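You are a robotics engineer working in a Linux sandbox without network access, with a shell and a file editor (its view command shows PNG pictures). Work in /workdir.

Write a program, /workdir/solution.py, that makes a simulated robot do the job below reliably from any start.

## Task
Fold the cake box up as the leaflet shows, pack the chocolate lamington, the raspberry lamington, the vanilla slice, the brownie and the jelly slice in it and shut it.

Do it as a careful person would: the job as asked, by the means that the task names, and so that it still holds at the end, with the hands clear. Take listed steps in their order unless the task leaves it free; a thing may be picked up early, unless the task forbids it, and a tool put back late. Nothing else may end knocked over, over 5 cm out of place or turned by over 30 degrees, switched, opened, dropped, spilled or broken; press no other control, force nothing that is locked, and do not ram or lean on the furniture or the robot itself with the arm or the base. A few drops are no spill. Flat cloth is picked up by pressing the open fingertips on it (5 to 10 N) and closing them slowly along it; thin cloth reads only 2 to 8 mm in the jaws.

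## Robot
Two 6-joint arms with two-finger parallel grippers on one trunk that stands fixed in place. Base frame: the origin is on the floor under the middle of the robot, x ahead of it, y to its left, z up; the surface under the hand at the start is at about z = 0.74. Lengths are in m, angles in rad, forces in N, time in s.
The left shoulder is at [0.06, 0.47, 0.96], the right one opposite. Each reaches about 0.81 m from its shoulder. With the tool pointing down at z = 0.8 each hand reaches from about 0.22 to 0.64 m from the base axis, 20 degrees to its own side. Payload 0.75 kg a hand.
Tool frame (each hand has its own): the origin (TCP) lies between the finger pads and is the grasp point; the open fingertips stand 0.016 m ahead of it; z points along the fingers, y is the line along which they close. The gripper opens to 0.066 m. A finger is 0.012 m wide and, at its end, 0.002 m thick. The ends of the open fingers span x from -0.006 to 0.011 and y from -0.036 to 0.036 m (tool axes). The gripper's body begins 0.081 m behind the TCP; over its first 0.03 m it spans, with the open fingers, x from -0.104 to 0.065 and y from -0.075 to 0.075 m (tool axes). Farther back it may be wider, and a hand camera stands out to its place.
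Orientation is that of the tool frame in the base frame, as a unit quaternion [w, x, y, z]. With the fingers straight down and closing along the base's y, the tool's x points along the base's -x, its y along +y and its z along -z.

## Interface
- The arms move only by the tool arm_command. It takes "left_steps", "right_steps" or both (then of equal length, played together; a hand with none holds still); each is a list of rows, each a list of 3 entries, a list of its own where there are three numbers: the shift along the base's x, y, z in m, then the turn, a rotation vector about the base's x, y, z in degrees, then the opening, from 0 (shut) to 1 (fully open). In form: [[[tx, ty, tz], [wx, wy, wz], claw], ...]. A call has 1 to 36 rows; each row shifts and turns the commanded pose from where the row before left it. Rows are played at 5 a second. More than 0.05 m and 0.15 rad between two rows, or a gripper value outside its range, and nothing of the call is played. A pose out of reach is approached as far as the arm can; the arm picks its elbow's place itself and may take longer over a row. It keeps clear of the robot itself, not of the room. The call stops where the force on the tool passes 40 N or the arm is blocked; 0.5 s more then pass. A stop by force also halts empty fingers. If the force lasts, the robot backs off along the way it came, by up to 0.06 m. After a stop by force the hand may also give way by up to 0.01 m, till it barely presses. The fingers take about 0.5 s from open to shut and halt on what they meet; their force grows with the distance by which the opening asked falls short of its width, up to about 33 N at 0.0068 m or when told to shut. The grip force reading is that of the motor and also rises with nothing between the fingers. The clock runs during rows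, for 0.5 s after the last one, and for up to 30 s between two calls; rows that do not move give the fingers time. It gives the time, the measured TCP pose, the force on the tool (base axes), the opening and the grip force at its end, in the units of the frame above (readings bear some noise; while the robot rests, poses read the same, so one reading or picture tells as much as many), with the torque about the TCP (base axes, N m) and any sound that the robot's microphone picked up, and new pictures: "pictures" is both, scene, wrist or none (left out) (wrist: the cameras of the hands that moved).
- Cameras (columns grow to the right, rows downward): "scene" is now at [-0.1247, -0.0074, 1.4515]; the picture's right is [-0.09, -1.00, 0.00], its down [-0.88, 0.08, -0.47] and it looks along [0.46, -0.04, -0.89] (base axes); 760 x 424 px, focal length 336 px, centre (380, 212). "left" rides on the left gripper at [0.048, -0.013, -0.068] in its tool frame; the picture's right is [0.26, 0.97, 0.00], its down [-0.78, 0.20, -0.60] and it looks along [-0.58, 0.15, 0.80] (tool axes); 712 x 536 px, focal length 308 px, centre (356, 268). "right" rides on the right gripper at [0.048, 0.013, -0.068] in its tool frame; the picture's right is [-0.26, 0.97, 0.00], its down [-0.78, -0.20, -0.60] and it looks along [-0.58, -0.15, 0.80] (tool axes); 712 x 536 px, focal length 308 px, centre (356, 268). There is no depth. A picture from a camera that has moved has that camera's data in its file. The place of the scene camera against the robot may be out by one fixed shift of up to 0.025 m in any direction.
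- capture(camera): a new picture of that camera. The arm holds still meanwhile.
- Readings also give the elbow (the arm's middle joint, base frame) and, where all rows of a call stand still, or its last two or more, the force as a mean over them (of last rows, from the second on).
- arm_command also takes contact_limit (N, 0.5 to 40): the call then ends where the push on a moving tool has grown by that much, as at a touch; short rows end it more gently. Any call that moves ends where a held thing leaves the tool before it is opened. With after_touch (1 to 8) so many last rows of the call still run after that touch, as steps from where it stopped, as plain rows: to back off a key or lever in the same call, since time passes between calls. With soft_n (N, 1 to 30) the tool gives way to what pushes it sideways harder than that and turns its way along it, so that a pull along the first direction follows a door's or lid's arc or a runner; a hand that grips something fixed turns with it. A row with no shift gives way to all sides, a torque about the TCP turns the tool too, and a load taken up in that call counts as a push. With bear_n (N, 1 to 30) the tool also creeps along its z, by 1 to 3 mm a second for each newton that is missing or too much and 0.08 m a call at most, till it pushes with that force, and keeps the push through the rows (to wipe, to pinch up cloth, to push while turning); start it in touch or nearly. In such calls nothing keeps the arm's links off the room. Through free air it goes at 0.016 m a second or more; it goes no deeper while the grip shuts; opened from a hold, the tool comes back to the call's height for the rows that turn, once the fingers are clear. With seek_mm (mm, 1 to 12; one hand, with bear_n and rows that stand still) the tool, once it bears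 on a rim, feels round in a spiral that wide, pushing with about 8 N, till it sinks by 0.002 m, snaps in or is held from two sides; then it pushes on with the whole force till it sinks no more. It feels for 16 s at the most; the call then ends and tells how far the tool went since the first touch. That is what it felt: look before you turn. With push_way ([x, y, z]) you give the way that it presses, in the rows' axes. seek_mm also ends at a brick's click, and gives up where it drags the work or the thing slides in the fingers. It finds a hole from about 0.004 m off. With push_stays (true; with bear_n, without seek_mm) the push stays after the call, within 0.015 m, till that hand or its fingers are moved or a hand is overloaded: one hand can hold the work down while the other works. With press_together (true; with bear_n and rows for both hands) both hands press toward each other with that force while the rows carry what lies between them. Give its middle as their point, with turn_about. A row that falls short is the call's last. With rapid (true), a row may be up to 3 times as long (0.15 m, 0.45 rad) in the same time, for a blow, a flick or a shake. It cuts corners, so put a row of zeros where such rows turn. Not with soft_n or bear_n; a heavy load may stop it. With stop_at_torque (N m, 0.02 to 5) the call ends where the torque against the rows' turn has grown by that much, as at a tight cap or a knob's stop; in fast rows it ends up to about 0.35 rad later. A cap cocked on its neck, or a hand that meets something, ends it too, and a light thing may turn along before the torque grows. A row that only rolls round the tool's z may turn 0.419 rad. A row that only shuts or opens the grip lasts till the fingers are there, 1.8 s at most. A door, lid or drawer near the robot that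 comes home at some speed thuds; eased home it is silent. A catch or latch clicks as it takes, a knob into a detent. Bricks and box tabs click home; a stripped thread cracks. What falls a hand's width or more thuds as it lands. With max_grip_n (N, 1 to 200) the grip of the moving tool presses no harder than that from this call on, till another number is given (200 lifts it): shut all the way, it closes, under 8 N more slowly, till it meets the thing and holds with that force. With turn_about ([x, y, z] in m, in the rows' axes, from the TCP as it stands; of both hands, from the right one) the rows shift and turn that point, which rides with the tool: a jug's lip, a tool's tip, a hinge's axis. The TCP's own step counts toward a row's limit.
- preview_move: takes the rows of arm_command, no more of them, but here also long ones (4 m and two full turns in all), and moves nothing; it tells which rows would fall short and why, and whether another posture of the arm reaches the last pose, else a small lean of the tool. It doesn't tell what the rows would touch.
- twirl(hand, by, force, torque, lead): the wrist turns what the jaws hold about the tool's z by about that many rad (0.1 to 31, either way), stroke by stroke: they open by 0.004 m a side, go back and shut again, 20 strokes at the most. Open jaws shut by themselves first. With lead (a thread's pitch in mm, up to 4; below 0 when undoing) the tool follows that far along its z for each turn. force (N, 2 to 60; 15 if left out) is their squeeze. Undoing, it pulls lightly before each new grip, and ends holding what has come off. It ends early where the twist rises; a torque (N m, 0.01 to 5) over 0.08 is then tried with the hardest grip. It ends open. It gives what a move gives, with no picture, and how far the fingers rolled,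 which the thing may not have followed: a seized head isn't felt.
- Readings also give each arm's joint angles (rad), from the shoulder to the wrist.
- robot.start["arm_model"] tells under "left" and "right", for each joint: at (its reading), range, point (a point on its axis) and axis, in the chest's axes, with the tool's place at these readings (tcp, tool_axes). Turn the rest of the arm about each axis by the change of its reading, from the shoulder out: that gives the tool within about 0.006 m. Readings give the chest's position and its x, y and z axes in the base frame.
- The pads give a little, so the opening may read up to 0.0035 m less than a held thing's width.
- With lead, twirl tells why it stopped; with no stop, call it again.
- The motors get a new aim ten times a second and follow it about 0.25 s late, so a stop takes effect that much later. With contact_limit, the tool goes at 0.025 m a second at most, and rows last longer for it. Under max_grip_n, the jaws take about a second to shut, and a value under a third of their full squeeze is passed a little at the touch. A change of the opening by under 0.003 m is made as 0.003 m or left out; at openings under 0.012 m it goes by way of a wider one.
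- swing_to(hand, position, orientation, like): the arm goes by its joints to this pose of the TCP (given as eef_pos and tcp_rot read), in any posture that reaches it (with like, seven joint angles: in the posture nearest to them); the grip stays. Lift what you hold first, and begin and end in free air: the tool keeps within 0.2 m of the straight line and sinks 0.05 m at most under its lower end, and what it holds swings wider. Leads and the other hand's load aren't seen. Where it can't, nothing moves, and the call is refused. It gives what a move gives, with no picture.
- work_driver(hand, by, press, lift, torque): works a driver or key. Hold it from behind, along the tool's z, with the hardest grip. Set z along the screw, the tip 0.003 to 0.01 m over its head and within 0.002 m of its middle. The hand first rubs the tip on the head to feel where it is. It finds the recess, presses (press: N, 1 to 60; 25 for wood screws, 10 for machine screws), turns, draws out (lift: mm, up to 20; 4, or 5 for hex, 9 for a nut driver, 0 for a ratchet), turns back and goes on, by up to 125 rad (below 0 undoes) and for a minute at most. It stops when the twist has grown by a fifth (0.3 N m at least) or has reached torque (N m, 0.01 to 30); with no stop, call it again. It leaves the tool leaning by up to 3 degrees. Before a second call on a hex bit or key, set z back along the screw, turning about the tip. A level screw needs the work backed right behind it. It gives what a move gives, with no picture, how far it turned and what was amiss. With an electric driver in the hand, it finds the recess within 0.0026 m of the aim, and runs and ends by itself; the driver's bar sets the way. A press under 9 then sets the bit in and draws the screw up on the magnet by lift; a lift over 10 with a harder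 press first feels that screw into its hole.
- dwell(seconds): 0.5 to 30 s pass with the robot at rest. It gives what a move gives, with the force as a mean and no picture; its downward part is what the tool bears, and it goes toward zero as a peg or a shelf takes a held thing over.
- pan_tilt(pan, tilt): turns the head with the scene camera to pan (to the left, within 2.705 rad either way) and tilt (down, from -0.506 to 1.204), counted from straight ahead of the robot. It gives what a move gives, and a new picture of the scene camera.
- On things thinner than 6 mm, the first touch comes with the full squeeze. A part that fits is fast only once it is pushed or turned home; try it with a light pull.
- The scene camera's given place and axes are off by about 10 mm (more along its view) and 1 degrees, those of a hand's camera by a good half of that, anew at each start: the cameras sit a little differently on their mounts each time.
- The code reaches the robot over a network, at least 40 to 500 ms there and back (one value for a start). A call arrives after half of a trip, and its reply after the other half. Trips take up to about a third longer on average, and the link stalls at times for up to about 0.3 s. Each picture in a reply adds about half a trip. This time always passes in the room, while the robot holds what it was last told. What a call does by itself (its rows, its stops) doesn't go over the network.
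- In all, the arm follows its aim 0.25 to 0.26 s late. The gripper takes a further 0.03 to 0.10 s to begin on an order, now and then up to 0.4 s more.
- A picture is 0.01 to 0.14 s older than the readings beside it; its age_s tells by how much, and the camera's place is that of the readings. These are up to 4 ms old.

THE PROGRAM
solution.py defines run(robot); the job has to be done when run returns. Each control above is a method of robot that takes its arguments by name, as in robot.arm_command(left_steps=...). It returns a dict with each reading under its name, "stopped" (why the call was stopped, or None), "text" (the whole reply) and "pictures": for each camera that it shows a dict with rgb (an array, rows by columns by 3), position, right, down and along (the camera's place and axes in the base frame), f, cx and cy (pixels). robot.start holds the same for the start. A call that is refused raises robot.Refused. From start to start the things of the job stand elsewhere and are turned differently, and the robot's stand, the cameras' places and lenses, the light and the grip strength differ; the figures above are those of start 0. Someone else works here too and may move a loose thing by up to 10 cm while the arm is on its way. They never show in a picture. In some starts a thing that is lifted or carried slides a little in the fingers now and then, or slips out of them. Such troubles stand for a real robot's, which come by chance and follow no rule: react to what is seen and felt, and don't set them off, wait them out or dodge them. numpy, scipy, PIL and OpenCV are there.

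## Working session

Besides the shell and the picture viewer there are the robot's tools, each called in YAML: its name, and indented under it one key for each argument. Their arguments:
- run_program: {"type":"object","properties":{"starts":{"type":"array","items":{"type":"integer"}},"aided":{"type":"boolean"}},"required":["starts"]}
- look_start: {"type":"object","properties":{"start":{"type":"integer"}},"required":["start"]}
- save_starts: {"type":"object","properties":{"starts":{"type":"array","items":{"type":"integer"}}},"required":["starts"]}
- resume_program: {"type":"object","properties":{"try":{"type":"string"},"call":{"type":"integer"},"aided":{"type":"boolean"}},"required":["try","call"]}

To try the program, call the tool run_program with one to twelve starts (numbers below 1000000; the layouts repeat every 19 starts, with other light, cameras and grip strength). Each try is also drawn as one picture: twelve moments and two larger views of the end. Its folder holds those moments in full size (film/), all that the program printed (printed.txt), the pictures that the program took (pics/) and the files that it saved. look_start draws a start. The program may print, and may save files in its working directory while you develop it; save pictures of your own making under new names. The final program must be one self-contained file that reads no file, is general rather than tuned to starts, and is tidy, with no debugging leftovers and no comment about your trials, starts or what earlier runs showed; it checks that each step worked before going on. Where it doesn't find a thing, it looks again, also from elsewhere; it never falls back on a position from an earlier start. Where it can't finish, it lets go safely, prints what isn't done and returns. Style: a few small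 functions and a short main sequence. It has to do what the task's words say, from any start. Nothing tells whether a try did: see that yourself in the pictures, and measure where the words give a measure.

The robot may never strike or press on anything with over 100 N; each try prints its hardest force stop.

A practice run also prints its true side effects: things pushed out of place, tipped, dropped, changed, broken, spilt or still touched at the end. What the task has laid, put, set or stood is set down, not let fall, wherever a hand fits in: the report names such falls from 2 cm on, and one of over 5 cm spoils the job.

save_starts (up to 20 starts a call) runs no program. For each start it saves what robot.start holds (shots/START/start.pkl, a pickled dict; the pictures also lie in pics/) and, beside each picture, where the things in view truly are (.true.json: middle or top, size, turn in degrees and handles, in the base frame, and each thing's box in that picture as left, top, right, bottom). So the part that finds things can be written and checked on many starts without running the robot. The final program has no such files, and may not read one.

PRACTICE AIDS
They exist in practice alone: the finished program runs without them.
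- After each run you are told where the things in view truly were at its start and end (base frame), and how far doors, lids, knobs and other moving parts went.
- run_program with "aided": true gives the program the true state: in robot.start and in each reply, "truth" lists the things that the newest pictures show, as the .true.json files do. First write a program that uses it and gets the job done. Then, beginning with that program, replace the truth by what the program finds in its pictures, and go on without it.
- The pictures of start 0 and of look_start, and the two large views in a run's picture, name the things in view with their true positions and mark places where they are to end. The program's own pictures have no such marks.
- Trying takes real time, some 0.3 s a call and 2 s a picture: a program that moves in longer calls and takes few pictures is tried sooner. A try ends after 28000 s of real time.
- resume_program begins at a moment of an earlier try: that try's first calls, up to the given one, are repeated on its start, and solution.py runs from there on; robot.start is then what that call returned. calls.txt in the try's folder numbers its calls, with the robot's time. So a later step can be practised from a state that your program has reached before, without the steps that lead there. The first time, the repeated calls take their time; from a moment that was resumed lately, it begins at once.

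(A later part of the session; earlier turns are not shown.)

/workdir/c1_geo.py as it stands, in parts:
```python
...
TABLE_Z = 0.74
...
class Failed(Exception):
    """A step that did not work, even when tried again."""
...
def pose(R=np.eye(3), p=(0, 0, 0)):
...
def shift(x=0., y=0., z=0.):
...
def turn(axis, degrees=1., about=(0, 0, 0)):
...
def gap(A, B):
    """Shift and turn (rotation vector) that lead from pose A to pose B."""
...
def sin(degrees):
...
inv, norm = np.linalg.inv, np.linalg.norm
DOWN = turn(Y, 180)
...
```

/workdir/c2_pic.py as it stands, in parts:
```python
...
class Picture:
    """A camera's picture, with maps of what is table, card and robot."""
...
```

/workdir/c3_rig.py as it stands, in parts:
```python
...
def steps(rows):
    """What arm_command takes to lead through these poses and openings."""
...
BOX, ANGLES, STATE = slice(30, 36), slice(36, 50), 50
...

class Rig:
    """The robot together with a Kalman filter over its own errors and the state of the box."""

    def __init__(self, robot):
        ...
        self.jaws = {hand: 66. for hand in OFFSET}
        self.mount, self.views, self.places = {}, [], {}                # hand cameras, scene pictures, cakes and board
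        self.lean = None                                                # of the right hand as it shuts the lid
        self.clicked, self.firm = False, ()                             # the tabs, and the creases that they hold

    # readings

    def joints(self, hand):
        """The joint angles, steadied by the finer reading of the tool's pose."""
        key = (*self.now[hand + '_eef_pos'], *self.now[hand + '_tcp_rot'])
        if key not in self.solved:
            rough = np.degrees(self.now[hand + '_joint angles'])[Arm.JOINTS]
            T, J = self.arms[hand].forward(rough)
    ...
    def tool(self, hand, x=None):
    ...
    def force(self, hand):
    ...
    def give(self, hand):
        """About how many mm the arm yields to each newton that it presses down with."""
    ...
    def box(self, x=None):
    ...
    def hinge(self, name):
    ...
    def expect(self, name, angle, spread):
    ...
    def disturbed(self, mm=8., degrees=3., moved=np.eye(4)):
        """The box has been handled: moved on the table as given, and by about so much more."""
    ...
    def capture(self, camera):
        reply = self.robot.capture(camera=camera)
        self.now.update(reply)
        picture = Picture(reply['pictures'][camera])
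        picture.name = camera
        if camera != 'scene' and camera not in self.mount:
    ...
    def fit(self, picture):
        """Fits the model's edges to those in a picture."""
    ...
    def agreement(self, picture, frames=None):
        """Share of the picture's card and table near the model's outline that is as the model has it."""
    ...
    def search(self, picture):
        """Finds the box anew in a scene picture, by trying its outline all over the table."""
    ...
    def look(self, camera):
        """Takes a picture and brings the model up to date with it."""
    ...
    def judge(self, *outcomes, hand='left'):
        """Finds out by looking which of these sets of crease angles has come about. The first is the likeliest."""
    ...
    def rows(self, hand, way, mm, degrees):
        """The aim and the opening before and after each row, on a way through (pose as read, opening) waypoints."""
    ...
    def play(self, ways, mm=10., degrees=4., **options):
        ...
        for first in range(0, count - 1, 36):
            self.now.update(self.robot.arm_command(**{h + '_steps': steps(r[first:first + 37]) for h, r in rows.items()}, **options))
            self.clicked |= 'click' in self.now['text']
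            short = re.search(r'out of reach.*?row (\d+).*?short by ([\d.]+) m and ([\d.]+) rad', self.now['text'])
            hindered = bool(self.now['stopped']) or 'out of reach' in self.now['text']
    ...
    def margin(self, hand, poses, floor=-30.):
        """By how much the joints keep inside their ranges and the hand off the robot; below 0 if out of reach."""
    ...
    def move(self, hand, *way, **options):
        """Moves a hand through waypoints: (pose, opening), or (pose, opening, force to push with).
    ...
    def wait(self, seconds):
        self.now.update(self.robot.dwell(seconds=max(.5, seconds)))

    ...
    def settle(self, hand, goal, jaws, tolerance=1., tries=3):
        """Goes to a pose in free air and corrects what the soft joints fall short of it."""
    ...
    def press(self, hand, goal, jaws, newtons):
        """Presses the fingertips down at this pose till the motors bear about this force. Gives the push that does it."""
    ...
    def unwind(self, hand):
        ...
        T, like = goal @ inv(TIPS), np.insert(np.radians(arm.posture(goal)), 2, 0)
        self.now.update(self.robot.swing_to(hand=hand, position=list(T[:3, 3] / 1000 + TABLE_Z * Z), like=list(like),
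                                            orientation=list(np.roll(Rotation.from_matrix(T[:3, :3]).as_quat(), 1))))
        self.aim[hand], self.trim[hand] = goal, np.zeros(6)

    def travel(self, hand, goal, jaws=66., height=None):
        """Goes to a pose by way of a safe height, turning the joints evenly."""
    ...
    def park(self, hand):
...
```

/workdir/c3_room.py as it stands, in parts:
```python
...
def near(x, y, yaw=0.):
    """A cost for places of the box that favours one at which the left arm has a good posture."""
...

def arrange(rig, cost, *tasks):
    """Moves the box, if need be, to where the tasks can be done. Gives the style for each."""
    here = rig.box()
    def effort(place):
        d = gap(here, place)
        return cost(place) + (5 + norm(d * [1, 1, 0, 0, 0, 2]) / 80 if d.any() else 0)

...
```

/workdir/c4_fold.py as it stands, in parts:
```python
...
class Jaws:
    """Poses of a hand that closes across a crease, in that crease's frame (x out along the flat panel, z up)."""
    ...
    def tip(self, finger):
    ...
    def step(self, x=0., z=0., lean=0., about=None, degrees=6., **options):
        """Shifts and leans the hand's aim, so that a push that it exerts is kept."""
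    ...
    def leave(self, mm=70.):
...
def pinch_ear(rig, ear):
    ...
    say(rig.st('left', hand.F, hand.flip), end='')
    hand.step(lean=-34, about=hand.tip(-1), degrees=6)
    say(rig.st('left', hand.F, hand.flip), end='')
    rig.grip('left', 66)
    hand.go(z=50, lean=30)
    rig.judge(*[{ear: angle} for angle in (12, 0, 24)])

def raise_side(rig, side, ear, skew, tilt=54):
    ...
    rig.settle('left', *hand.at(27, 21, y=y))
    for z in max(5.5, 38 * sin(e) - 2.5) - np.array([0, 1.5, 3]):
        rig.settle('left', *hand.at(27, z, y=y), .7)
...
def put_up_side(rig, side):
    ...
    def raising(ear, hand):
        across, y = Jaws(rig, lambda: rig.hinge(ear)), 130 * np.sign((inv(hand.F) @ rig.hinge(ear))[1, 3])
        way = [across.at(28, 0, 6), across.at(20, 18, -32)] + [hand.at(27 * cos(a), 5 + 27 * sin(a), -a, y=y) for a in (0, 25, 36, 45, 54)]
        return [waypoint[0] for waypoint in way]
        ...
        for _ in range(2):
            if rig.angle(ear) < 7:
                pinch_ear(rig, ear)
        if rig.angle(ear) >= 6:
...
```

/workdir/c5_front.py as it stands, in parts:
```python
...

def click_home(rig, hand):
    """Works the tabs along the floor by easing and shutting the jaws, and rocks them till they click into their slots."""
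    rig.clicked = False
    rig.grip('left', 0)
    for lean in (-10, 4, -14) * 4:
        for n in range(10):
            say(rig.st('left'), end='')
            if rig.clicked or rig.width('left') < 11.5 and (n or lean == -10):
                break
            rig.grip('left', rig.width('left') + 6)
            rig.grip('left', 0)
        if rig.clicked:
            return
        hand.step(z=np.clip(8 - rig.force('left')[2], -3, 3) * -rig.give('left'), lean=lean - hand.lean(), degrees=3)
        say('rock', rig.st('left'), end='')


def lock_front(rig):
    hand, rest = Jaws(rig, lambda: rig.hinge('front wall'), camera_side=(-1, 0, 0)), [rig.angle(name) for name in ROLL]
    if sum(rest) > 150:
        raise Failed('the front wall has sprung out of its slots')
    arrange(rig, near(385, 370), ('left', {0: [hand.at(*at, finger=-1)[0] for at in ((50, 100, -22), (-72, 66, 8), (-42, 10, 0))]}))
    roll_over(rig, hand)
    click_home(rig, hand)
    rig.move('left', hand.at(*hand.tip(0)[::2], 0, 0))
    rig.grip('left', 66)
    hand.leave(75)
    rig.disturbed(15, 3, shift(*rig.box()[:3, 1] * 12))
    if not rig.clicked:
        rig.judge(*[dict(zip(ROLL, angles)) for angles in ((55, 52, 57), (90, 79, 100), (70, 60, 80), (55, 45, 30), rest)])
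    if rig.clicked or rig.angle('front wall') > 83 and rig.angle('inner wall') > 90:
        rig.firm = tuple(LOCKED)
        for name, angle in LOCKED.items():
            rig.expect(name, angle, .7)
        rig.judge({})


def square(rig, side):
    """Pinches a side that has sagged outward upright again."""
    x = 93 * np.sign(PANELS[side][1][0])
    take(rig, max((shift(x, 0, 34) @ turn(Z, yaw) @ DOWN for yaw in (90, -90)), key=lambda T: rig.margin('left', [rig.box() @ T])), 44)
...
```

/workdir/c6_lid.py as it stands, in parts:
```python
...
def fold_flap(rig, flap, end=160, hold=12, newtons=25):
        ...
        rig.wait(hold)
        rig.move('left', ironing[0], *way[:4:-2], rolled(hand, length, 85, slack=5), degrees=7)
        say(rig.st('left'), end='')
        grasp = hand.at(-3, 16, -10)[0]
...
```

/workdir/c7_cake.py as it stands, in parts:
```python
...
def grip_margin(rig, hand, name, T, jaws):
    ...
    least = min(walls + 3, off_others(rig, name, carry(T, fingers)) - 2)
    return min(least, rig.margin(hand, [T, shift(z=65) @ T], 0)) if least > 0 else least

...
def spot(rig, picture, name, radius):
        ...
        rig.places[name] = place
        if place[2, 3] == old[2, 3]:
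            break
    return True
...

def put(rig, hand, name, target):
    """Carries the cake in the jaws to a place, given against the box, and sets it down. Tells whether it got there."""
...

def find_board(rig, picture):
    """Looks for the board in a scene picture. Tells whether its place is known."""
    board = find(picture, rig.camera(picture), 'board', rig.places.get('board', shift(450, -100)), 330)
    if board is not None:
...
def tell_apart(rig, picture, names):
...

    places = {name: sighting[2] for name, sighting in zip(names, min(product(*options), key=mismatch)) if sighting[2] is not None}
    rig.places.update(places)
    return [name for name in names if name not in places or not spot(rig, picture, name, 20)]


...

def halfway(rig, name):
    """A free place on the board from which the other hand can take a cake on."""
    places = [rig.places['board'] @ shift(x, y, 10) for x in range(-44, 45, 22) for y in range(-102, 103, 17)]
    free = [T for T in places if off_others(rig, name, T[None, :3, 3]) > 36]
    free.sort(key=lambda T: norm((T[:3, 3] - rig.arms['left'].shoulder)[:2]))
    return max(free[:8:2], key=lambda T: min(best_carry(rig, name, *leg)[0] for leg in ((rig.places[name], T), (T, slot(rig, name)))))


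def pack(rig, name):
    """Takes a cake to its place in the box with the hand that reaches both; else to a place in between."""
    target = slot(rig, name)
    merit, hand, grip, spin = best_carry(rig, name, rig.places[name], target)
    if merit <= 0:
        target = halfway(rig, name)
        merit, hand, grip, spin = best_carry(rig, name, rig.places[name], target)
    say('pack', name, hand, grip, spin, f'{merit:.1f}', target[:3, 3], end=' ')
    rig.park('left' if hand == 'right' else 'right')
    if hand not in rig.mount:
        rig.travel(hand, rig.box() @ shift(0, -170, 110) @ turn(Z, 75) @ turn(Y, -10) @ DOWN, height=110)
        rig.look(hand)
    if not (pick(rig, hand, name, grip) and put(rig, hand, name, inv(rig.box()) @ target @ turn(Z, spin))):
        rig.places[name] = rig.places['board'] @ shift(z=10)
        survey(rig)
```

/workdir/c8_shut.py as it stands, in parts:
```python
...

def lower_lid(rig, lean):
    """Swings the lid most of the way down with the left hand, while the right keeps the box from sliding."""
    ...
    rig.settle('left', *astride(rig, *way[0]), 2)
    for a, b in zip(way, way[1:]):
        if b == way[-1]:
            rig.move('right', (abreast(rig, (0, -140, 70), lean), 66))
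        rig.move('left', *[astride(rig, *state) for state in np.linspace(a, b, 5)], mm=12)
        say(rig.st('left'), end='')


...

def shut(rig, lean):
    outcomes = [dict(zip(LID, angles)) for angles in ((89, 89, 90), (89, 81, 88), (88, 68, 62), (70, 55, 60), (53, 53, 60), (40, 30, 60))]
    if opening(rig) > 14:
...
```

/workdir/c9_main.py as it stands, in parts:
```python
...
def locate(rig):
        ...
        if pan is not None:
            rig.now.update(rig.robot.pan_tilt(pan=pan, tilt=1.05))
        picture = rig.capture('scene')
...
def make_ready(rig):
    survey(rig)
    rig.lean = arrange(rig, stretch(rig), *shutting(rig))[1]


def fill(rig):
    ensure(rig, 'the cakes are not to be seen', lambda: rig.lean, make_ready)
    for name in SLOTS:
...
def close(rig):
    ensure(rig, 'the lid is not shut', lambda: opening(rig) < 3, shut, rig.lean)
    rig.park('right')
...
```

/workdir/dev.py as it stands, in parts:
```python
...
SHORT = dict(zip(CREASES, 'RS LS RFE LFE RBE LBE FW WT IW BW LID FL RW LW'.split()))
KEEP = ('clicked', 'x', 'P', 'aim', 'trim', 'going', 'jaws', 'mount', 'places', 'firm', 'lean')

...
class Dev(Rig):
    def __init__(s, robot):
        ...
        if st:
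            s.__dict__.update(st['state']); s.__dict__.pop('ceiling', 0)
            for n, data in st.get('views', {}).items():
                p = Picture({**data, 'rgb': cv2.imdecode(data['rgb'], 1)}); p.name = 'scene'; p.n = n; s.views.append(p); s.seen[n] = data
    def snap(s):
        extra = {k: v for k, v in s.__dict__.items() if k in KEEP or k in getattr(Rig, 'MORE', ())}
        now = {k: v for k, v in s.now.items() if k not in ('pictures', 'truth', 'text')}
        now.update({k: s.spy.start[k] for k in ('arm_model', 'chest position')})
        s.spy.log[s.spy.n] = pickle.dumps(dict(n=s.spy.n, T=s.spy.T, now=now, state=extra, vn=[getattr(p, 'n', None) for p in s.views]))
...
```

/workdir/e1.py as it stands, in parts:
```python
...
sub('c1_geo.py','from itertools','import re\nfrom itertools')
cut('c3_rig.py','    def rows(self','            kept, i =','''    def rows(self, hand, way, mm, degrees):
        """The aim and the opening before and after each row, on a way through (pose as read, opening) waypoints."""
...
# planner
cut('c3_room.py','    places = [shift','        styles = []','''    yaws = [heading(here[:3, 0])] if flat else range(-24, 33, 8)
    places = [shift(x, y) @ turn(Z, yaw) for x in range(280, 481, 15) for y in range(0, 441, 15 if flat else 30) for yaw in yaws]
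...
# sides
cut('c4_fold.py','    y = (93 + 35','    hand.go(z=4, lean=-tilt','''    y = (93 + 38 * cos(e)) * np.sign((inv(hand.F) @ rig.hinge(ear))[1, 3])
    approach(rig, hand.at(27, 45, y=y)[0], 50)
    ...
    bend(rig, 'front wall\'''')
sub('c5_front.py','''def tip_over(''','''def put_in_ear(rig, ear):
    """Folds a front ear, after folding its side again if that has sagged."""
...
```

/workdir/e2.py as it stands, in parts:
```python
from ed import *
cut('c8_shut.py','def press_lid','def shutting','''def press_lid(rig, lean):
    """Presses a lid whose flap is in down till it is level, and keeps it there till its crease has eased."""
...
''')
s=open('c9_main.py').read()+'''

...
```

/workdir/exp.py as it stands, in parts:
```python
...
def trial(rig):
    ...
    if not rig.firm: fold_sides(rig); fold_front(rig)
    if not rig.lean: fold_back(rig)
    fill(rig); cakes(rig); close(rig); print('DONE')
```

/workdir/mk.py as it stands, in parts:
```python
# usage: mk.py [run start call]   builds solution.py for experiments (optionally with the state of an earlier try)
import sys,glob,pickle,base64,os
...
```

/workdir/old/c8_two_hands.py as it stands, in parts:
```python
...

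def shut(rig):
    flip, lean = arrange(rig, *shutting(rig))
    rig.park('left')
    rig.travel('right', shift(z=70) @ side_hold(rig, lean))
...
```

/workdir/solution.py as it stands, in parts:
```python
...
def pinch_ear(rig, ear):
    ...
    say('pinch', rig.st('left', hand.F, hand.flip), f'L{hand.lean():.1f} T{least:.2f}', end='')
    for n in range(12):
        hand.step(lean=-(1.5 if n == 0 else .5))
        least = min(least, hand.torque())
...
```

```bash
cd /workdir; mkdir -p old/ctx15a && cp c[0-9]_*.py dev.py exp.py old/ctx15a/ && cat ed.py && python3 - <<'E'
from ed import *
# ---- rig: replies, places
f='c3_rig.py'
sub(f,'''class Rig:
    """The robot together''','''class Places(dict):
    """Where the board and the cakes stand. A cake that stands in the box goes along with it."""

    def __init__(self, box):
        super().__init__()
        self.box = box

    def __setitem__(self, name, place):
        local = inv(self.box()) @ place
        boxed = (abs(local[:2, 3]) < 92).all()
        super().__setitem__(name, (boxed, local if boxed else place))

    def __getitem__(self, name):
        boxed, place = super().__getitem__(name)
        return self.box() @ place if boxed else place


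class Rig:
    """The robot together''')
sub(f,'''        self.mount, self.views, self.places = {}, [], {}                # hand cameras, scene pictures, cakes and board
        self.lean = None                                                # of the right hand as it shuts the lid
''','''        self.mount, self.views, self.places = {}, [], Places(self.box)  # hand cameras, scene pictures, cakes and board
''')
sub(f,'''    # readings

''','''    # readings

    def call(self, control, **arguments):
        self.now.update(getattr(self.robot, control)(**arguments))
        self.clicked |= bool(re.search('heard:.*click', self.now['text']))

''')
sub(f,'''        reply = self.robot.capture(camera=camera)
        self.now.update(reply)
        picture = Picture(reply['pictures'][camera])
''','''        self.call('capture', camera=camera)
        picture = Picture(self.now['pictures'][camera])
''')
sub(f,'''            self.now.update(self.robot.arm_command(**{h + '_steps': steps(r[first:first + 37]) for h, r in rows.items()}, **options))
            self.clicked |= 'click' in self.now['text']
''','''            self.call('arm_command', **{h + '_steps': steps(r[first:first + 37]) for h, r in rows.items()}, **options)
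''')
sub(f,"self.now.update(self.robot.dwell(seconds=max(.5, seconds)))","self.call('dwell', seconds=max(.5, seconds))")
sub(f,'''        self.now.update(self.robot.swing_to(hand=hand, position=list(T[:3, 3] / 1000 + TABLE_Z * Z), like=list(like),
                                            orientation=list(np.roll(Rotation.from_matrix(T[:3, :3]).as_quat(), 1))))
''','''        self.call('swing_to', hand=hand, position=list(T[:3, 3] / 1000 + TABLE_Z * Z), like=list(like),
                  orientation=list(np.roll(Rotation.from_matrix(T[:3, :3]).as_quat(), 1)))
''')
# ---- room: reluctance
f='c3_room.py'
sub(f,'''def arrange(rig, cost, *tasks):
    """Moves the box, if need be, to where the tasks can be done. Gives the style for each."""''','''def arrange(rig, cost, *tasks, bother=5):
    """Moves the box, if that is worth the bother, to where the tasks can be done. Gives the style for each."""''')
sub(f,"(5 + norm(d * [1, 1, 0, 0, 0, 2]) / 80 if d.any() else 0)","(bother + norm(d * [1, 1, 0, 0, 0, 2]) / 80 if d.any() else 0)")
# ---- ear pinch
f='c4_fold.py'
sub(f,"    hand.step(lean=-34, about=hand.tip(-1), degrees=6)\n","    hand.step(lean=.8 * rig.angle(ear) - 43, about=hand.tip(-1), degrees=6)\n")
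sub(f,"for angle in (12, 0, 24)])","for angle in (18, 0, 30)])")
sub(f,"for z in max(5.5, 38 * sin(e) - 2.5) - np.array([0, 1.5, 3]):","for z in max(5., 38 * sin(e) - 5) - np.array([0, 1.5, 3]):")
sub(f,"across.at(20, 18, -32)]","across.at(18, 21, -40)]")
sub(f,"            if rig.angle(ear) < 7:\n","            if rig.angle(ear) < 11:\n")
# ---- click
f='c5_front.py'
cut(f,'def click_home','def square','''def click_home(rig, hand):
    """Works the tabs along the floor by easing and shutting the jaws, and leans on them. Tells whether they got to their slots."""
    def ease():
        rig.grip('left', rig.width('left') + 6)
        rig.grip('left', 0)
        say(rig.st('left'), end='')

    rig.grip('left', 0)
    for _ in range(12):
        if not rig.clicked and rig.width('left') > 11.5:
            ease()
    there = rig.width('left') < 12.5
    if not rig.clicked:
        hand.step(z=np.clip(8 - rig.force('left')[2], -3, 3) * -rig.give('left'), lean=-10 - hand.lean(), degrees=3)
        say('rock', rig.st('left'), end='')
    if not rig.clicked:
        ease()
    rig.move('left', hand.at(*hand.tip(0)[::2], 0, 0))
    return there or rig.width('left') < 12.5


def press_top(rig, middle):
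    """Presses the tabs down into their slots, with both fingertips on the inner edge of the wall top."""
    ways = [pose(rig.box()[:3, :3], (*middle[:2], 57)) @ shift(y=2) @ turn(Z, yaw) @ DOWN for yaw in (90, -90)]
    goal = max(ways, key=lambda T: rig.margin('left', [T]))
    rig.travel('left', shift(z=30) @ goal, height=90)
    rig.settle('left', shift(z=7) @ goal, 66)
    for newtons in (24, 30, 35):
        if not rig.clicked:
            rig.press('left', goal, 66, newtons)
            rig.wait(1)
            say('press', rig.st('left'), end='')
    rig.move('left', (shift(z=40) @ goal, 66))


def lock_front(rig):
    hand, rest = Jaws(rig, lambda: rig.hinge('front wall'), camera_side=(-1, 0, 0)), [rig.angle(name) for name in ROLL]
    rolled_in = rig.angle('front wall') > 80 and rig.angle('inner wall') > 80
    if sum(rest) > 150 and not rolled_in:
        raise Failed('the front wall has sprung out of its slots')
    arrange(rig, near(385, 370), ('left', {0: [hand.at(*at, finger=-1)[0] for at in ((50, 100, -22), (-72, 66, 8), (-42, 10, 0))]}))
    if rolled_in:
        take(rig, inv(rig.box()) @ hand.at(-7, 19)[0], 44)
    else:
        roll_over(rig, hand)
    there = click_home(rig, hand)
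    middle = rig.tool('left')[:3, 3]
    rig.grip('left', 66)
    hand.leave(75)
    if there and not rig.clicked:
        press_top(rig, middle)
    rig.disturbed(15, 3, shift(*rig.box()[:3, 1] * 12 * (not rolled_in)))
    if rig.clicked:
        rig.firm = tuple(LOCKED)
        for name, angle in LOCKED.items():
            rig.expect(name, angle, .7)
        rig.judge({})
    else:
        rig.judge(*[dict(zip(ROLL, angles)) for angles in ((55, 52, 57), (90, 72, 107), (70, 60, 80), (55, 45, 30), rest)])


''')
# ---- flap
f='c6_lid.py'
sub(f,"        rig.move('left', ironing[0], *way[:4:-2], rolled(hand, length, 85, slack=5), degrees=7)\n",
"        back = [(T, jaws, force / 2) for T, jaws, force in (ironing[0], *way[:4:-2])]\n        rig.move('left', *back, rolled(hand, length, 85, slack=5), degrees=7)\n")
# ---- cakes
f='c7_cake.py'
sub(f,"rig.margin(hand, [T, shift(z=65) @ T], 0)) if least > 0 else least","rig.margin(hand, [T, shift(z=80) @ T], 0) - 2) if least > 0 else least")
sub(f,"        if place[2, 3] == old[2, 3]:\n","        if abs(place[2, 3] - old[2, 3]) < 1:\n")
cut(f,'def put(','def find_board','''def deliver(rig, hand, name, grip, width):
    """Brings the cake in the jaws down on the place that is noted for it. Tells whether it got there."""
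    rig.move(hand, (shift(z=max(0, 70 - rig.tool(hand)[2, 3])) @ rig.tool(hand), 0))
    rig.travel(hand, shift(z=80) @ rig.places[name] @ grip, 0, 100)
    try:
        rig.look('scene')
        rig.look(hand)
    except Astray:
        return False
    for height in (60, 10, 0):
        goal = shift(z=height) @ rig.places[name] @ grip
        rig.settle(hand, goal, 0, 1.2, 2 if height else 1)
        say(rig.st(hand), end='')
        if rig.width(hand) < width - 8 or norm(gap(rig.tool(hand), goal)[:3]) > 8:
            return False
    return True


def put(rig, hand, name, target):
    """Sets the cake in the jaws down at a place, or else back where it stood. Tells whether it is seen there."""
    width, source = rig.width(hand), rig.places[name]
    grip = inv(source) @ rig.tool(hand)
    rig.places[name] = target
    if not deliver(rig, hand, name, grip, width):
        rig.places[name] = source
        if rig.width(hand) > width - 8:
            say('BACK', end=' ')
            rig.travel(hand, shift(z=60) @ source @ grip, 0, 100)
            for height in (40, 10, 0):
                rig.settle(hand, shift(z=height) @ source @ grip, 0, 1.2, 1)
            release(rig, hand, width + 9)
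        rig.grip(hand, 66)
        return False
    release(rig, hand, width + 9)
    rig.grip(hand, 66)
    picture = rig.capture(hand)
    return shows(rig, picture, name) or spot(rig, picture, name, 30)


''')
sub(f,"rig.places.get('board', shift(450, -100)), 330)","rig.places['board'] if 'board' in rig.places else shift(450, -100), 330)")
sub(f,'''    places = {name: sighting[2] for name, sighting in zip(names, min(product(*options), key=mismatch)) if sighting[2] is not None}
    rig.places.update(places)
    return [name for name in names if name not in places or not spot(rig, picture, name, 20)]
''','''    missing = []
    for name, (*_, place) in zip(names, min(product(*options), key=mismatch)):
        if place is not None:
            rig.places[name] = place
        if place is None or not spot(rig, picture, name, 20):
            missing.append(name)
    return missing
''')
cut(f,'def halfway',None,'''def halfway(rig, name):
    """A free place on the board from which the other hand can take a cake on, with the merit of the worse leg."""
    places = [rig.places['board'] @ shift(x, y, 10) for x in range(-44, 45, 22) for y in range(-102, 103, 17)]
    free = [T for T in places if off_others(rig, name, T[None, :3, 3]) > 36]
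    free.sort(key=lambda T: norm((T[:3, 3] - rig.arms['left'].shoulder)[:2]))
    merits = [min(best_carry(rig, name, *leg)[0] for leg in ((rig.places[name], T), (T, slot(rig, name)))) for T in free[:8:2]]
    return max(zip(merits, free[:8:2]), key=lambda option: option[0], default=(-1, None))


def pack(rig, name):
    """Takes a cake to its place in the box with the hand that reaches both; else to a place in between."""
    merit, hand, grip, spin = best_carry(rig, name, rig.places[name], slot(rig, name))
    better, stop = halfway(rig, name) if merit < 2.5 else (-1, None)
    direct = better < max(0, merit + .3)
    if not direct:
        merit, hand, grip, spin = best_carry(rig, name, rig.places[name], stop)
    say('pack', name, hand, grip, spin, f'{merit:.1f}', direct, end=' ')
    if merit <= 0:
        return make_ready(rig)
    rig.park('left' if hand == 'right' else 'right')
    if hand not in rig.mount:
        rig.travel(hand, rig.box() @ shift(0, -170, 110) @ turn(Z, 75) @ turn(Y, -10) @ DOWN, height=110)
        rig.look(hand)
    if not (pick(rig, hand, name, grip) and put(rig, hand, name, (slot(rig, name) if direct else stop) @ turn(Z, spin))):
        rig.places[name] = rig.places['board'] @ shift(z=10)
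        survey(rig)
''')
# ---- shut
f='c8_shut.py'
sub(f,'''def lower_lid(rig, lean):''','''def push_lid(rig, way):
    for a, b in zip(way, way[1:]):
        rig.move('left', *[astride(rig, *state) for state in np.linspace(a, b, 5)], mm=12)
        say(rig.st('left'), end='')


def lower_lid(rig, lean):''')
sub(f,'''    for a, b in zip(way, way[1:]):
        if b == way[-1]:
            rig.move('right', (abreast(rig, (0, -140, 70), lean), 66))
        rig.move('left', *[astride(rig, *state) for state in np.linspace(a, b, 5)], mm=12)
        say(rig.st('left'), end='')
''','''    if rig.angle('lid') <= 25:
        push_lid(rig, way[:4])
        rig.judge(*[{'back wall': wall, 'lid': lid} for wall, lid in ((86, 9), (65, 33), (45, 56))], hand='right')
        way = sweep(rig)[1:] if rig.angle('lid') > 25 else way[3:]
    push_lid(rig, way[:-1])
    rig.move('right', (abreast(rig, (0, -140, 70), lean), 66))
    push_lid(rig, way[-2:])
''')
sub(f,'''def shut(rig, lean):
''','''def shut(rig):
    _, lean = arrange(rig, lambda place: max(0, 335 - place[0, 3]) / 3, *shutting(rig), bother=9)
''')
f='c9_main.py'
sub(f,"rig.now.update(rig.robot.pan_tilt(pan=pan, tilt=1.05))","rig.call('pan_tilt', pan=pan, tilt=1.05)")
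sub(f,"    rig.lean = arrange(rig, stretch(rig), *shutting(rig))[1]\n","    arrange(rig, stretch(rig), *shutting(rig))\n")
sub(f,"lambda: rig.lean, make_ready)","lambda: all(name in rig.places for name in SLOTS), make_ready)")
sub(f,"shut, rig.lean)","shut)")
f='dev.py'
sub(f,"'mount', 'places', 'firm', 'lean')","'mount', 'firm')")
sub(f,"            s.__dict__.update(st['state']); s.__dict__.pop('ceiling', 0)\n","            old = st['state'].pop('places'); s.__dict__.update(st['state']); s.__dict__.pop('ceiling', 0)\n            for k, v in old.items(): s.places[k] = v\n")
sub(f,"        now = {k: v for k, v in s.now.items() if k not in ('pictures', 'truth', 'text')}\n","        extra['places'] = {k: s.places[k] for k in s.places}\n        now = {k: v for k, v in s.now.items() if k not in ('pictures', 'truth', 'text')}\n")
sub('exp.py',"if not rig.lean: fold_back(rig)","if 'brownie' not in rig.places: fold_back(rig)")
E
python3 mk.py && cat lk.py; grep -h "heard" runs/066_start*/log.txt | grep -o "heard[^¦]*" | cut -c1-60 | sort | uniq -c; grep -n "heard" -r runs/066_start4/ --include=*.txt | head -3 | cut -c1-200
```

```text
def sub(f,a,b,n=1):
    s=open(f).read(); assert s.count(a)>=1,(f,a); open(f,'w').write(s.replace(a,b) if n==0 else s.replace(a,b,n))
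def cut(f,a,b,new):
    s=open(f).read(); i=s.index(a); j=s.index(b,i) if b else len(s); open(f,'w').write(s[:i]+new+s[j:])
import glob,pickle,sys
exec(open('v0.py').read()); RESUME=''; exec(open('dev.py').read())
START=pickle.load(open('shots/10/start.pkl','rb'))
_L={}
def looks(run,st):
    if (run,st) not in _L:
        d=f'runs/{run:03d}_start{st}/'; am,L=pickle.load(open(d+'looks.pkl','rb'))
        fs=sorted([f for f in glob.glob(d+'pics/*.png') if '/000_' not in f],key=lambda f:int(f.split('/')[-1].split('_')[0])); i=0
        for l in L:
            pos=np.array(l['now']['pictures'][l['camera']]['position'])
            while i<len(fs) and not(fs[i].endswith(l['camera']+'.png') and norm(np.array(json.load(open(fs[i][:-3]+'json'))['position'])-pos)<1e-3): i+=1
            l['file']=fs[i] if i<len(fs) else None; i+=1
        _L[run,st]=am,L,pickle.load(open(d+'states.pkl','rb'))
    return _L[run,st]
def load(run,st,n):
    am,L,S=looks(run,st); l=[l for l in L if l['n']==n][0]; s=pickle.loads(S[n-1])['state']
    class R: start={**START,**l['now'],'arm_model':am,'chest position':pickle.loads(S[n-1])['now']['chest position']}
    rig=Rig(R); rig.x,rig.P,rig.mount,rig.places,rig.firm=l['x'].copy(),l['P'].copy(),l['mount'],s['places'],s['firm']
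    raw=cv2.imread(l['file'])[...,::-1]; p=Picture({**l['now']['pictures'][l['camera']],'rgb':raw}); p.name=l['camera']; p.raw=raw; rig.T=l['T']
    a=np.array([l['T'].get('cake box '+c,{'now':0})['now'] for c in CREASES]); b=l['T']['cake box']
    return rig,p,a,np.r_[1000*np.array(b['centre'][:2]),b['yaw']]
def sheet(ims,cols,sc=1.,out='a.png'):
    ims=[cv2.resize(i,None,fx=sc,fy=sc,interpolation=cv2.INTER_AREA) for i in ims]
    H=max(i.shape[0] for i in ims);W=max(i.shape[1] for i in ims)
    ims=[cv2.copyMakeBorder(i,0,H-i.shape[0],0,W-i.shape[1],0) for i in ims]; ims+=[ims[0]*0]*(-len(ims)%cols)
    cv2.imwrite(out,np.vstack([np.hstack(ims[i:i+cols]) for i in range(0,len(ims),cols)]))
def draw(rig,p,x=None,label=''):
    im=np.ascontiguousarray(p.raw[...,::-1]); x=rig.x if x is None else x
    if p.name=='scene': im=cv2.resize(im,None,fx=2,fy=2,interpolation=cv2.INTER_CUBIC)
    _,P,uv,n,inner=p.edge_points(rig.camera(p,x),rig.frames(x))
    for u,i in zip(uv,inner): cv2.circle(im,tuple(np.round((u*2+.5) if p.name=='scene' else u).astype(int)),1 if p.name=='scene' else 2,(255,0,0) if i else (255,0,255),-1)
    if p.name!='scene': im=im[::-1,::-1].copy()
    else: im=im[150:686,250:962].copy()
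    cv2.putText(im,label,(4,22),0,.7,(0,255,255),2); return im
      9 heard: click, click
runs/066_start4/log.txt:38: <240 s0.97 b1,-7 y-1 WT=41~46> <241 l0.96 b1,-7 y-1 WT=41~46>lock  [245](1,-168,105 w66 g0 F1,-1,-4 b1,-7,0 y-1 FW=52) [251](3,-47,67 w66 g0 F-1,0,3 b-0,35,-1 y-1 RS=78 RFE
```

```bash
cd /workdir; cat v0.py | head -5; grep -o "STEP[^¦]*\|ASTRAY" runs/066_start1/log.txt | tr '\n' ';' | cut -c1-900; echo; cat > t11.py <<'E'
from lk import *
import time
def chk(run,st,n):
    rig,p,a,b=load(run,st,n); rig.disturbed(1,.3); rig.fit(p); print(st,n,p.name,'agree %.2f'%rig.agreement(p),(rig.x[ANGLES]-a).round())
    return rig,p
for st,n in ((1,332),(16,255),(8,348),(8,355)):
    try: chk(66,st,n)
    except Exception as e: print(st,n,repr(e))
# regression: agreement over many looks
for st in (4,11,17,2):
    am,L,S=looks(66,st); ag=[]
    for l in L[6::5]:
        if l['file'] is None: continue
        try:
            rig,p,a,b=load(66,st,l['n'])
        except Exception as e: continue
        rig.disturbed(1,.3); rig.fit(p); ag.append(f"{l['n']}{p.name[0]}{rig.agreement(p):.2f}")
    print(st,' '.join(ag))
E
time python3 t11.py
```

```text
import glob,pickle,json,sys
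exec(''.join(open(f).read() for f in sorted(glob.glob('/workdir/c[0-9]_*.py'))))
np.set_printoptions(precision=2, suppress=True, linewidth=200)
def shot(n,cam):
    S=pickle.load(open(f'shots/{n}/start.pkl','rb')); T=json.load(open(f'shots/{n}/pics/000_{cam}.true.json')); T=T if isinstance(T,list) else T.get('things',T)
STEP locate () 1;STEP put_up_side ('right side',) 6;STEP put_up_side ('left side',) 69;STEP put_in_ear ('right front ear',) 128;STEP put_in_ear ('left front ear',) 147;STEP tip_over ('front wall', 87, 25) 166;STEP square ('right side',) 186;STEP crease_top () 199;STEP lock_front () 220;STEP fold_ear ('right back ear',) 255;STEP fold_ear ('left back ear',) 274;STEP tip_over ('back wall', 84, 0) 305;STEP fold_flap ('right lid wing',) 328;ASTRAY;STEP fold_flap ('right lid wing',) 336;ASTRAY;STEP fold_flap ('right lid wing',) 343;ASTRAY;STEP fold_flap ('right lid wing',) 350;ASTRAY;

1 332 left agree 0.96 [-1. -1. 12.  0. -1. -2.  1. -0.  1.  1. -2.  3.  2.  0.]
16 255 left agree -0.10 [ -1.   4.   1.   3.   3.   2.   1. -42.  -3.   3.  -4.   1.   2.  -1.]
8 348 left agree 0.21 [  0.  -0.   1.   0.  -1.   2.   1.   0.   1.  -0.  -1.   1. -96.  -0.]
8 355 left agree 0.52 [   0.    0.    1.    0.   -0.    0.    1.   -0.    1.    0.   -1.    1. -117.    0.]
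4 25l0.98 52l0.95 72s0.98 90l0.96 108l0.96 140s0.99 159l-0.04 180s0.99 199l0.96 237s0.86 274l0.99 294s0.97 313l0.98 366s0.93 389l0.42 404s0.97 433s0.97 453s0.97 471r0.99 502l0.96 530l0.95 558r0.94 591l0.99 620l0.98 650r0.99 685l0.93 717r0.96 752s0.99
11 20l0.99 37s0.98 59s0.98 79l0.99 105s0.97 129s0.97 147l0.94 168s0.97 187l0.89 211s0.98 233l0.90 255s0.99 298l0.97 328s0.98 351l0.89 367s0.97 401l0.98 431s0.97 460l0.17 475l0.99 496r0.89 525r0.99 554r0.99 580r1.00 614r1.00 640s0.97 676r0.64
17 21l0.97 40s0.98 61s0.99 81l0.93 113s0.92 127l0.95 148l0.97 175s0.98 192l0.99 223s0.95 242l0.52 258s0.98 280l1.00 325s0.98 344l0.92 363s0.99 390l0.96 432s0.96 453l0.32 469s0.98 499s0.95 518r1.00 550l0.98 580r0.99 609r1.00 643l1.00 675r0.99 704s0.99 729r0.97 763s0.99
2 21l1.00 36s0.97 58s0.97 78l0.97 105s0.99 127s0.98 149s0.98 166l0.98 187s0.97 206l0.90 241s0.77 255l0.83 275s0.97 318l0.98 348s0.96 361l0.98 388s0.97 419l0.98 448s0.97 477l0.23 493l0.98 512r0.92 546l0.96 575r0.98 600s0.95 631s0.96 665s0.95 693s0.97 721s0.97 750s0.96 778s0.97 804s0.97 833s0.97
real	0m18.731s
user	0m21.862s
sys	0m0.648s
```

```bash
cd /workdir
cat > fin.py <<'E'
# builds the clean solution.py from the c*.py parts
import ast, glob, re, sys
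src = ''.join(open(f).read() for f in sorted(glob.glob('c[0-9]_*.py')))
drop = set()
for node in ast.walk(ast.parse(src)):
    if isinstance(node, ast.Expr) and isinstance(node.value, ast.Call):
        f = node.value.func
        if getattr(f, 'id', '') == 'say' or getattr(f, 'attr', '') == 'note':
            drop |= set(range(node.lineno - 1, node.end_lineno))
src = ''.join(l for i, l in enumerate(src.splitlines(True)) if i not in drop)
src = src.replace('for n in range(12):\n        hand.step(lean=-(1.5 if n == 0', 'for n in range(12):\n        hand.step(lean=-(1.5 if n == 0')
tree = ast.parse(src)
assert not re.search(r'\bsay\b|\.st\(|\.spy|\.note\(', src)
names = [n.name for n in ast.walk(tree) if isinstance(n, (ast.FunctionDef, ast.ClassDef))]
names += [t.id for n in tree.body if isinstance(n, ast.Assign) for t in ast.walk(n.targets[0]) if isinstance(t, ast.Name)]
print('unused:', [n for n in names if len(re.findall(r'\b' + n + r'\b', src)) < 2 and n not in ('run',)])
for fn in ast.walk(tree):
    if isinstance(fn, ast.FunctionDef):
        st = {n.id for n in ast.walk(fn) if isinstance(n, ast.Name) and isinstance(n.ctx, ast.Store)}
        ld = {n.id for n in ast.walk(fn) if isinstance(n, ast.Name) and isinstance(n.ctx, ast.Load)}
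        u = (st | {a.arg for a in fn.args.args}) - ld - {'_', 'self'}
        if u: print('unused locals', fn.name, u)
print('long lines:', sum(len(l) > 140 for l in src.splitlines()), 'lines:', src.count('\n'))
open(sys.argv[1] if len(sys.argv) > 1 else 'solution.py', 'w').write(src)
E
python3 fin.py /tmp/final.py; python3 mk.py
```

```text
unused: ['squeeze']
unused locals arrange {'least'}
long lines: 3 lines: 1925
```

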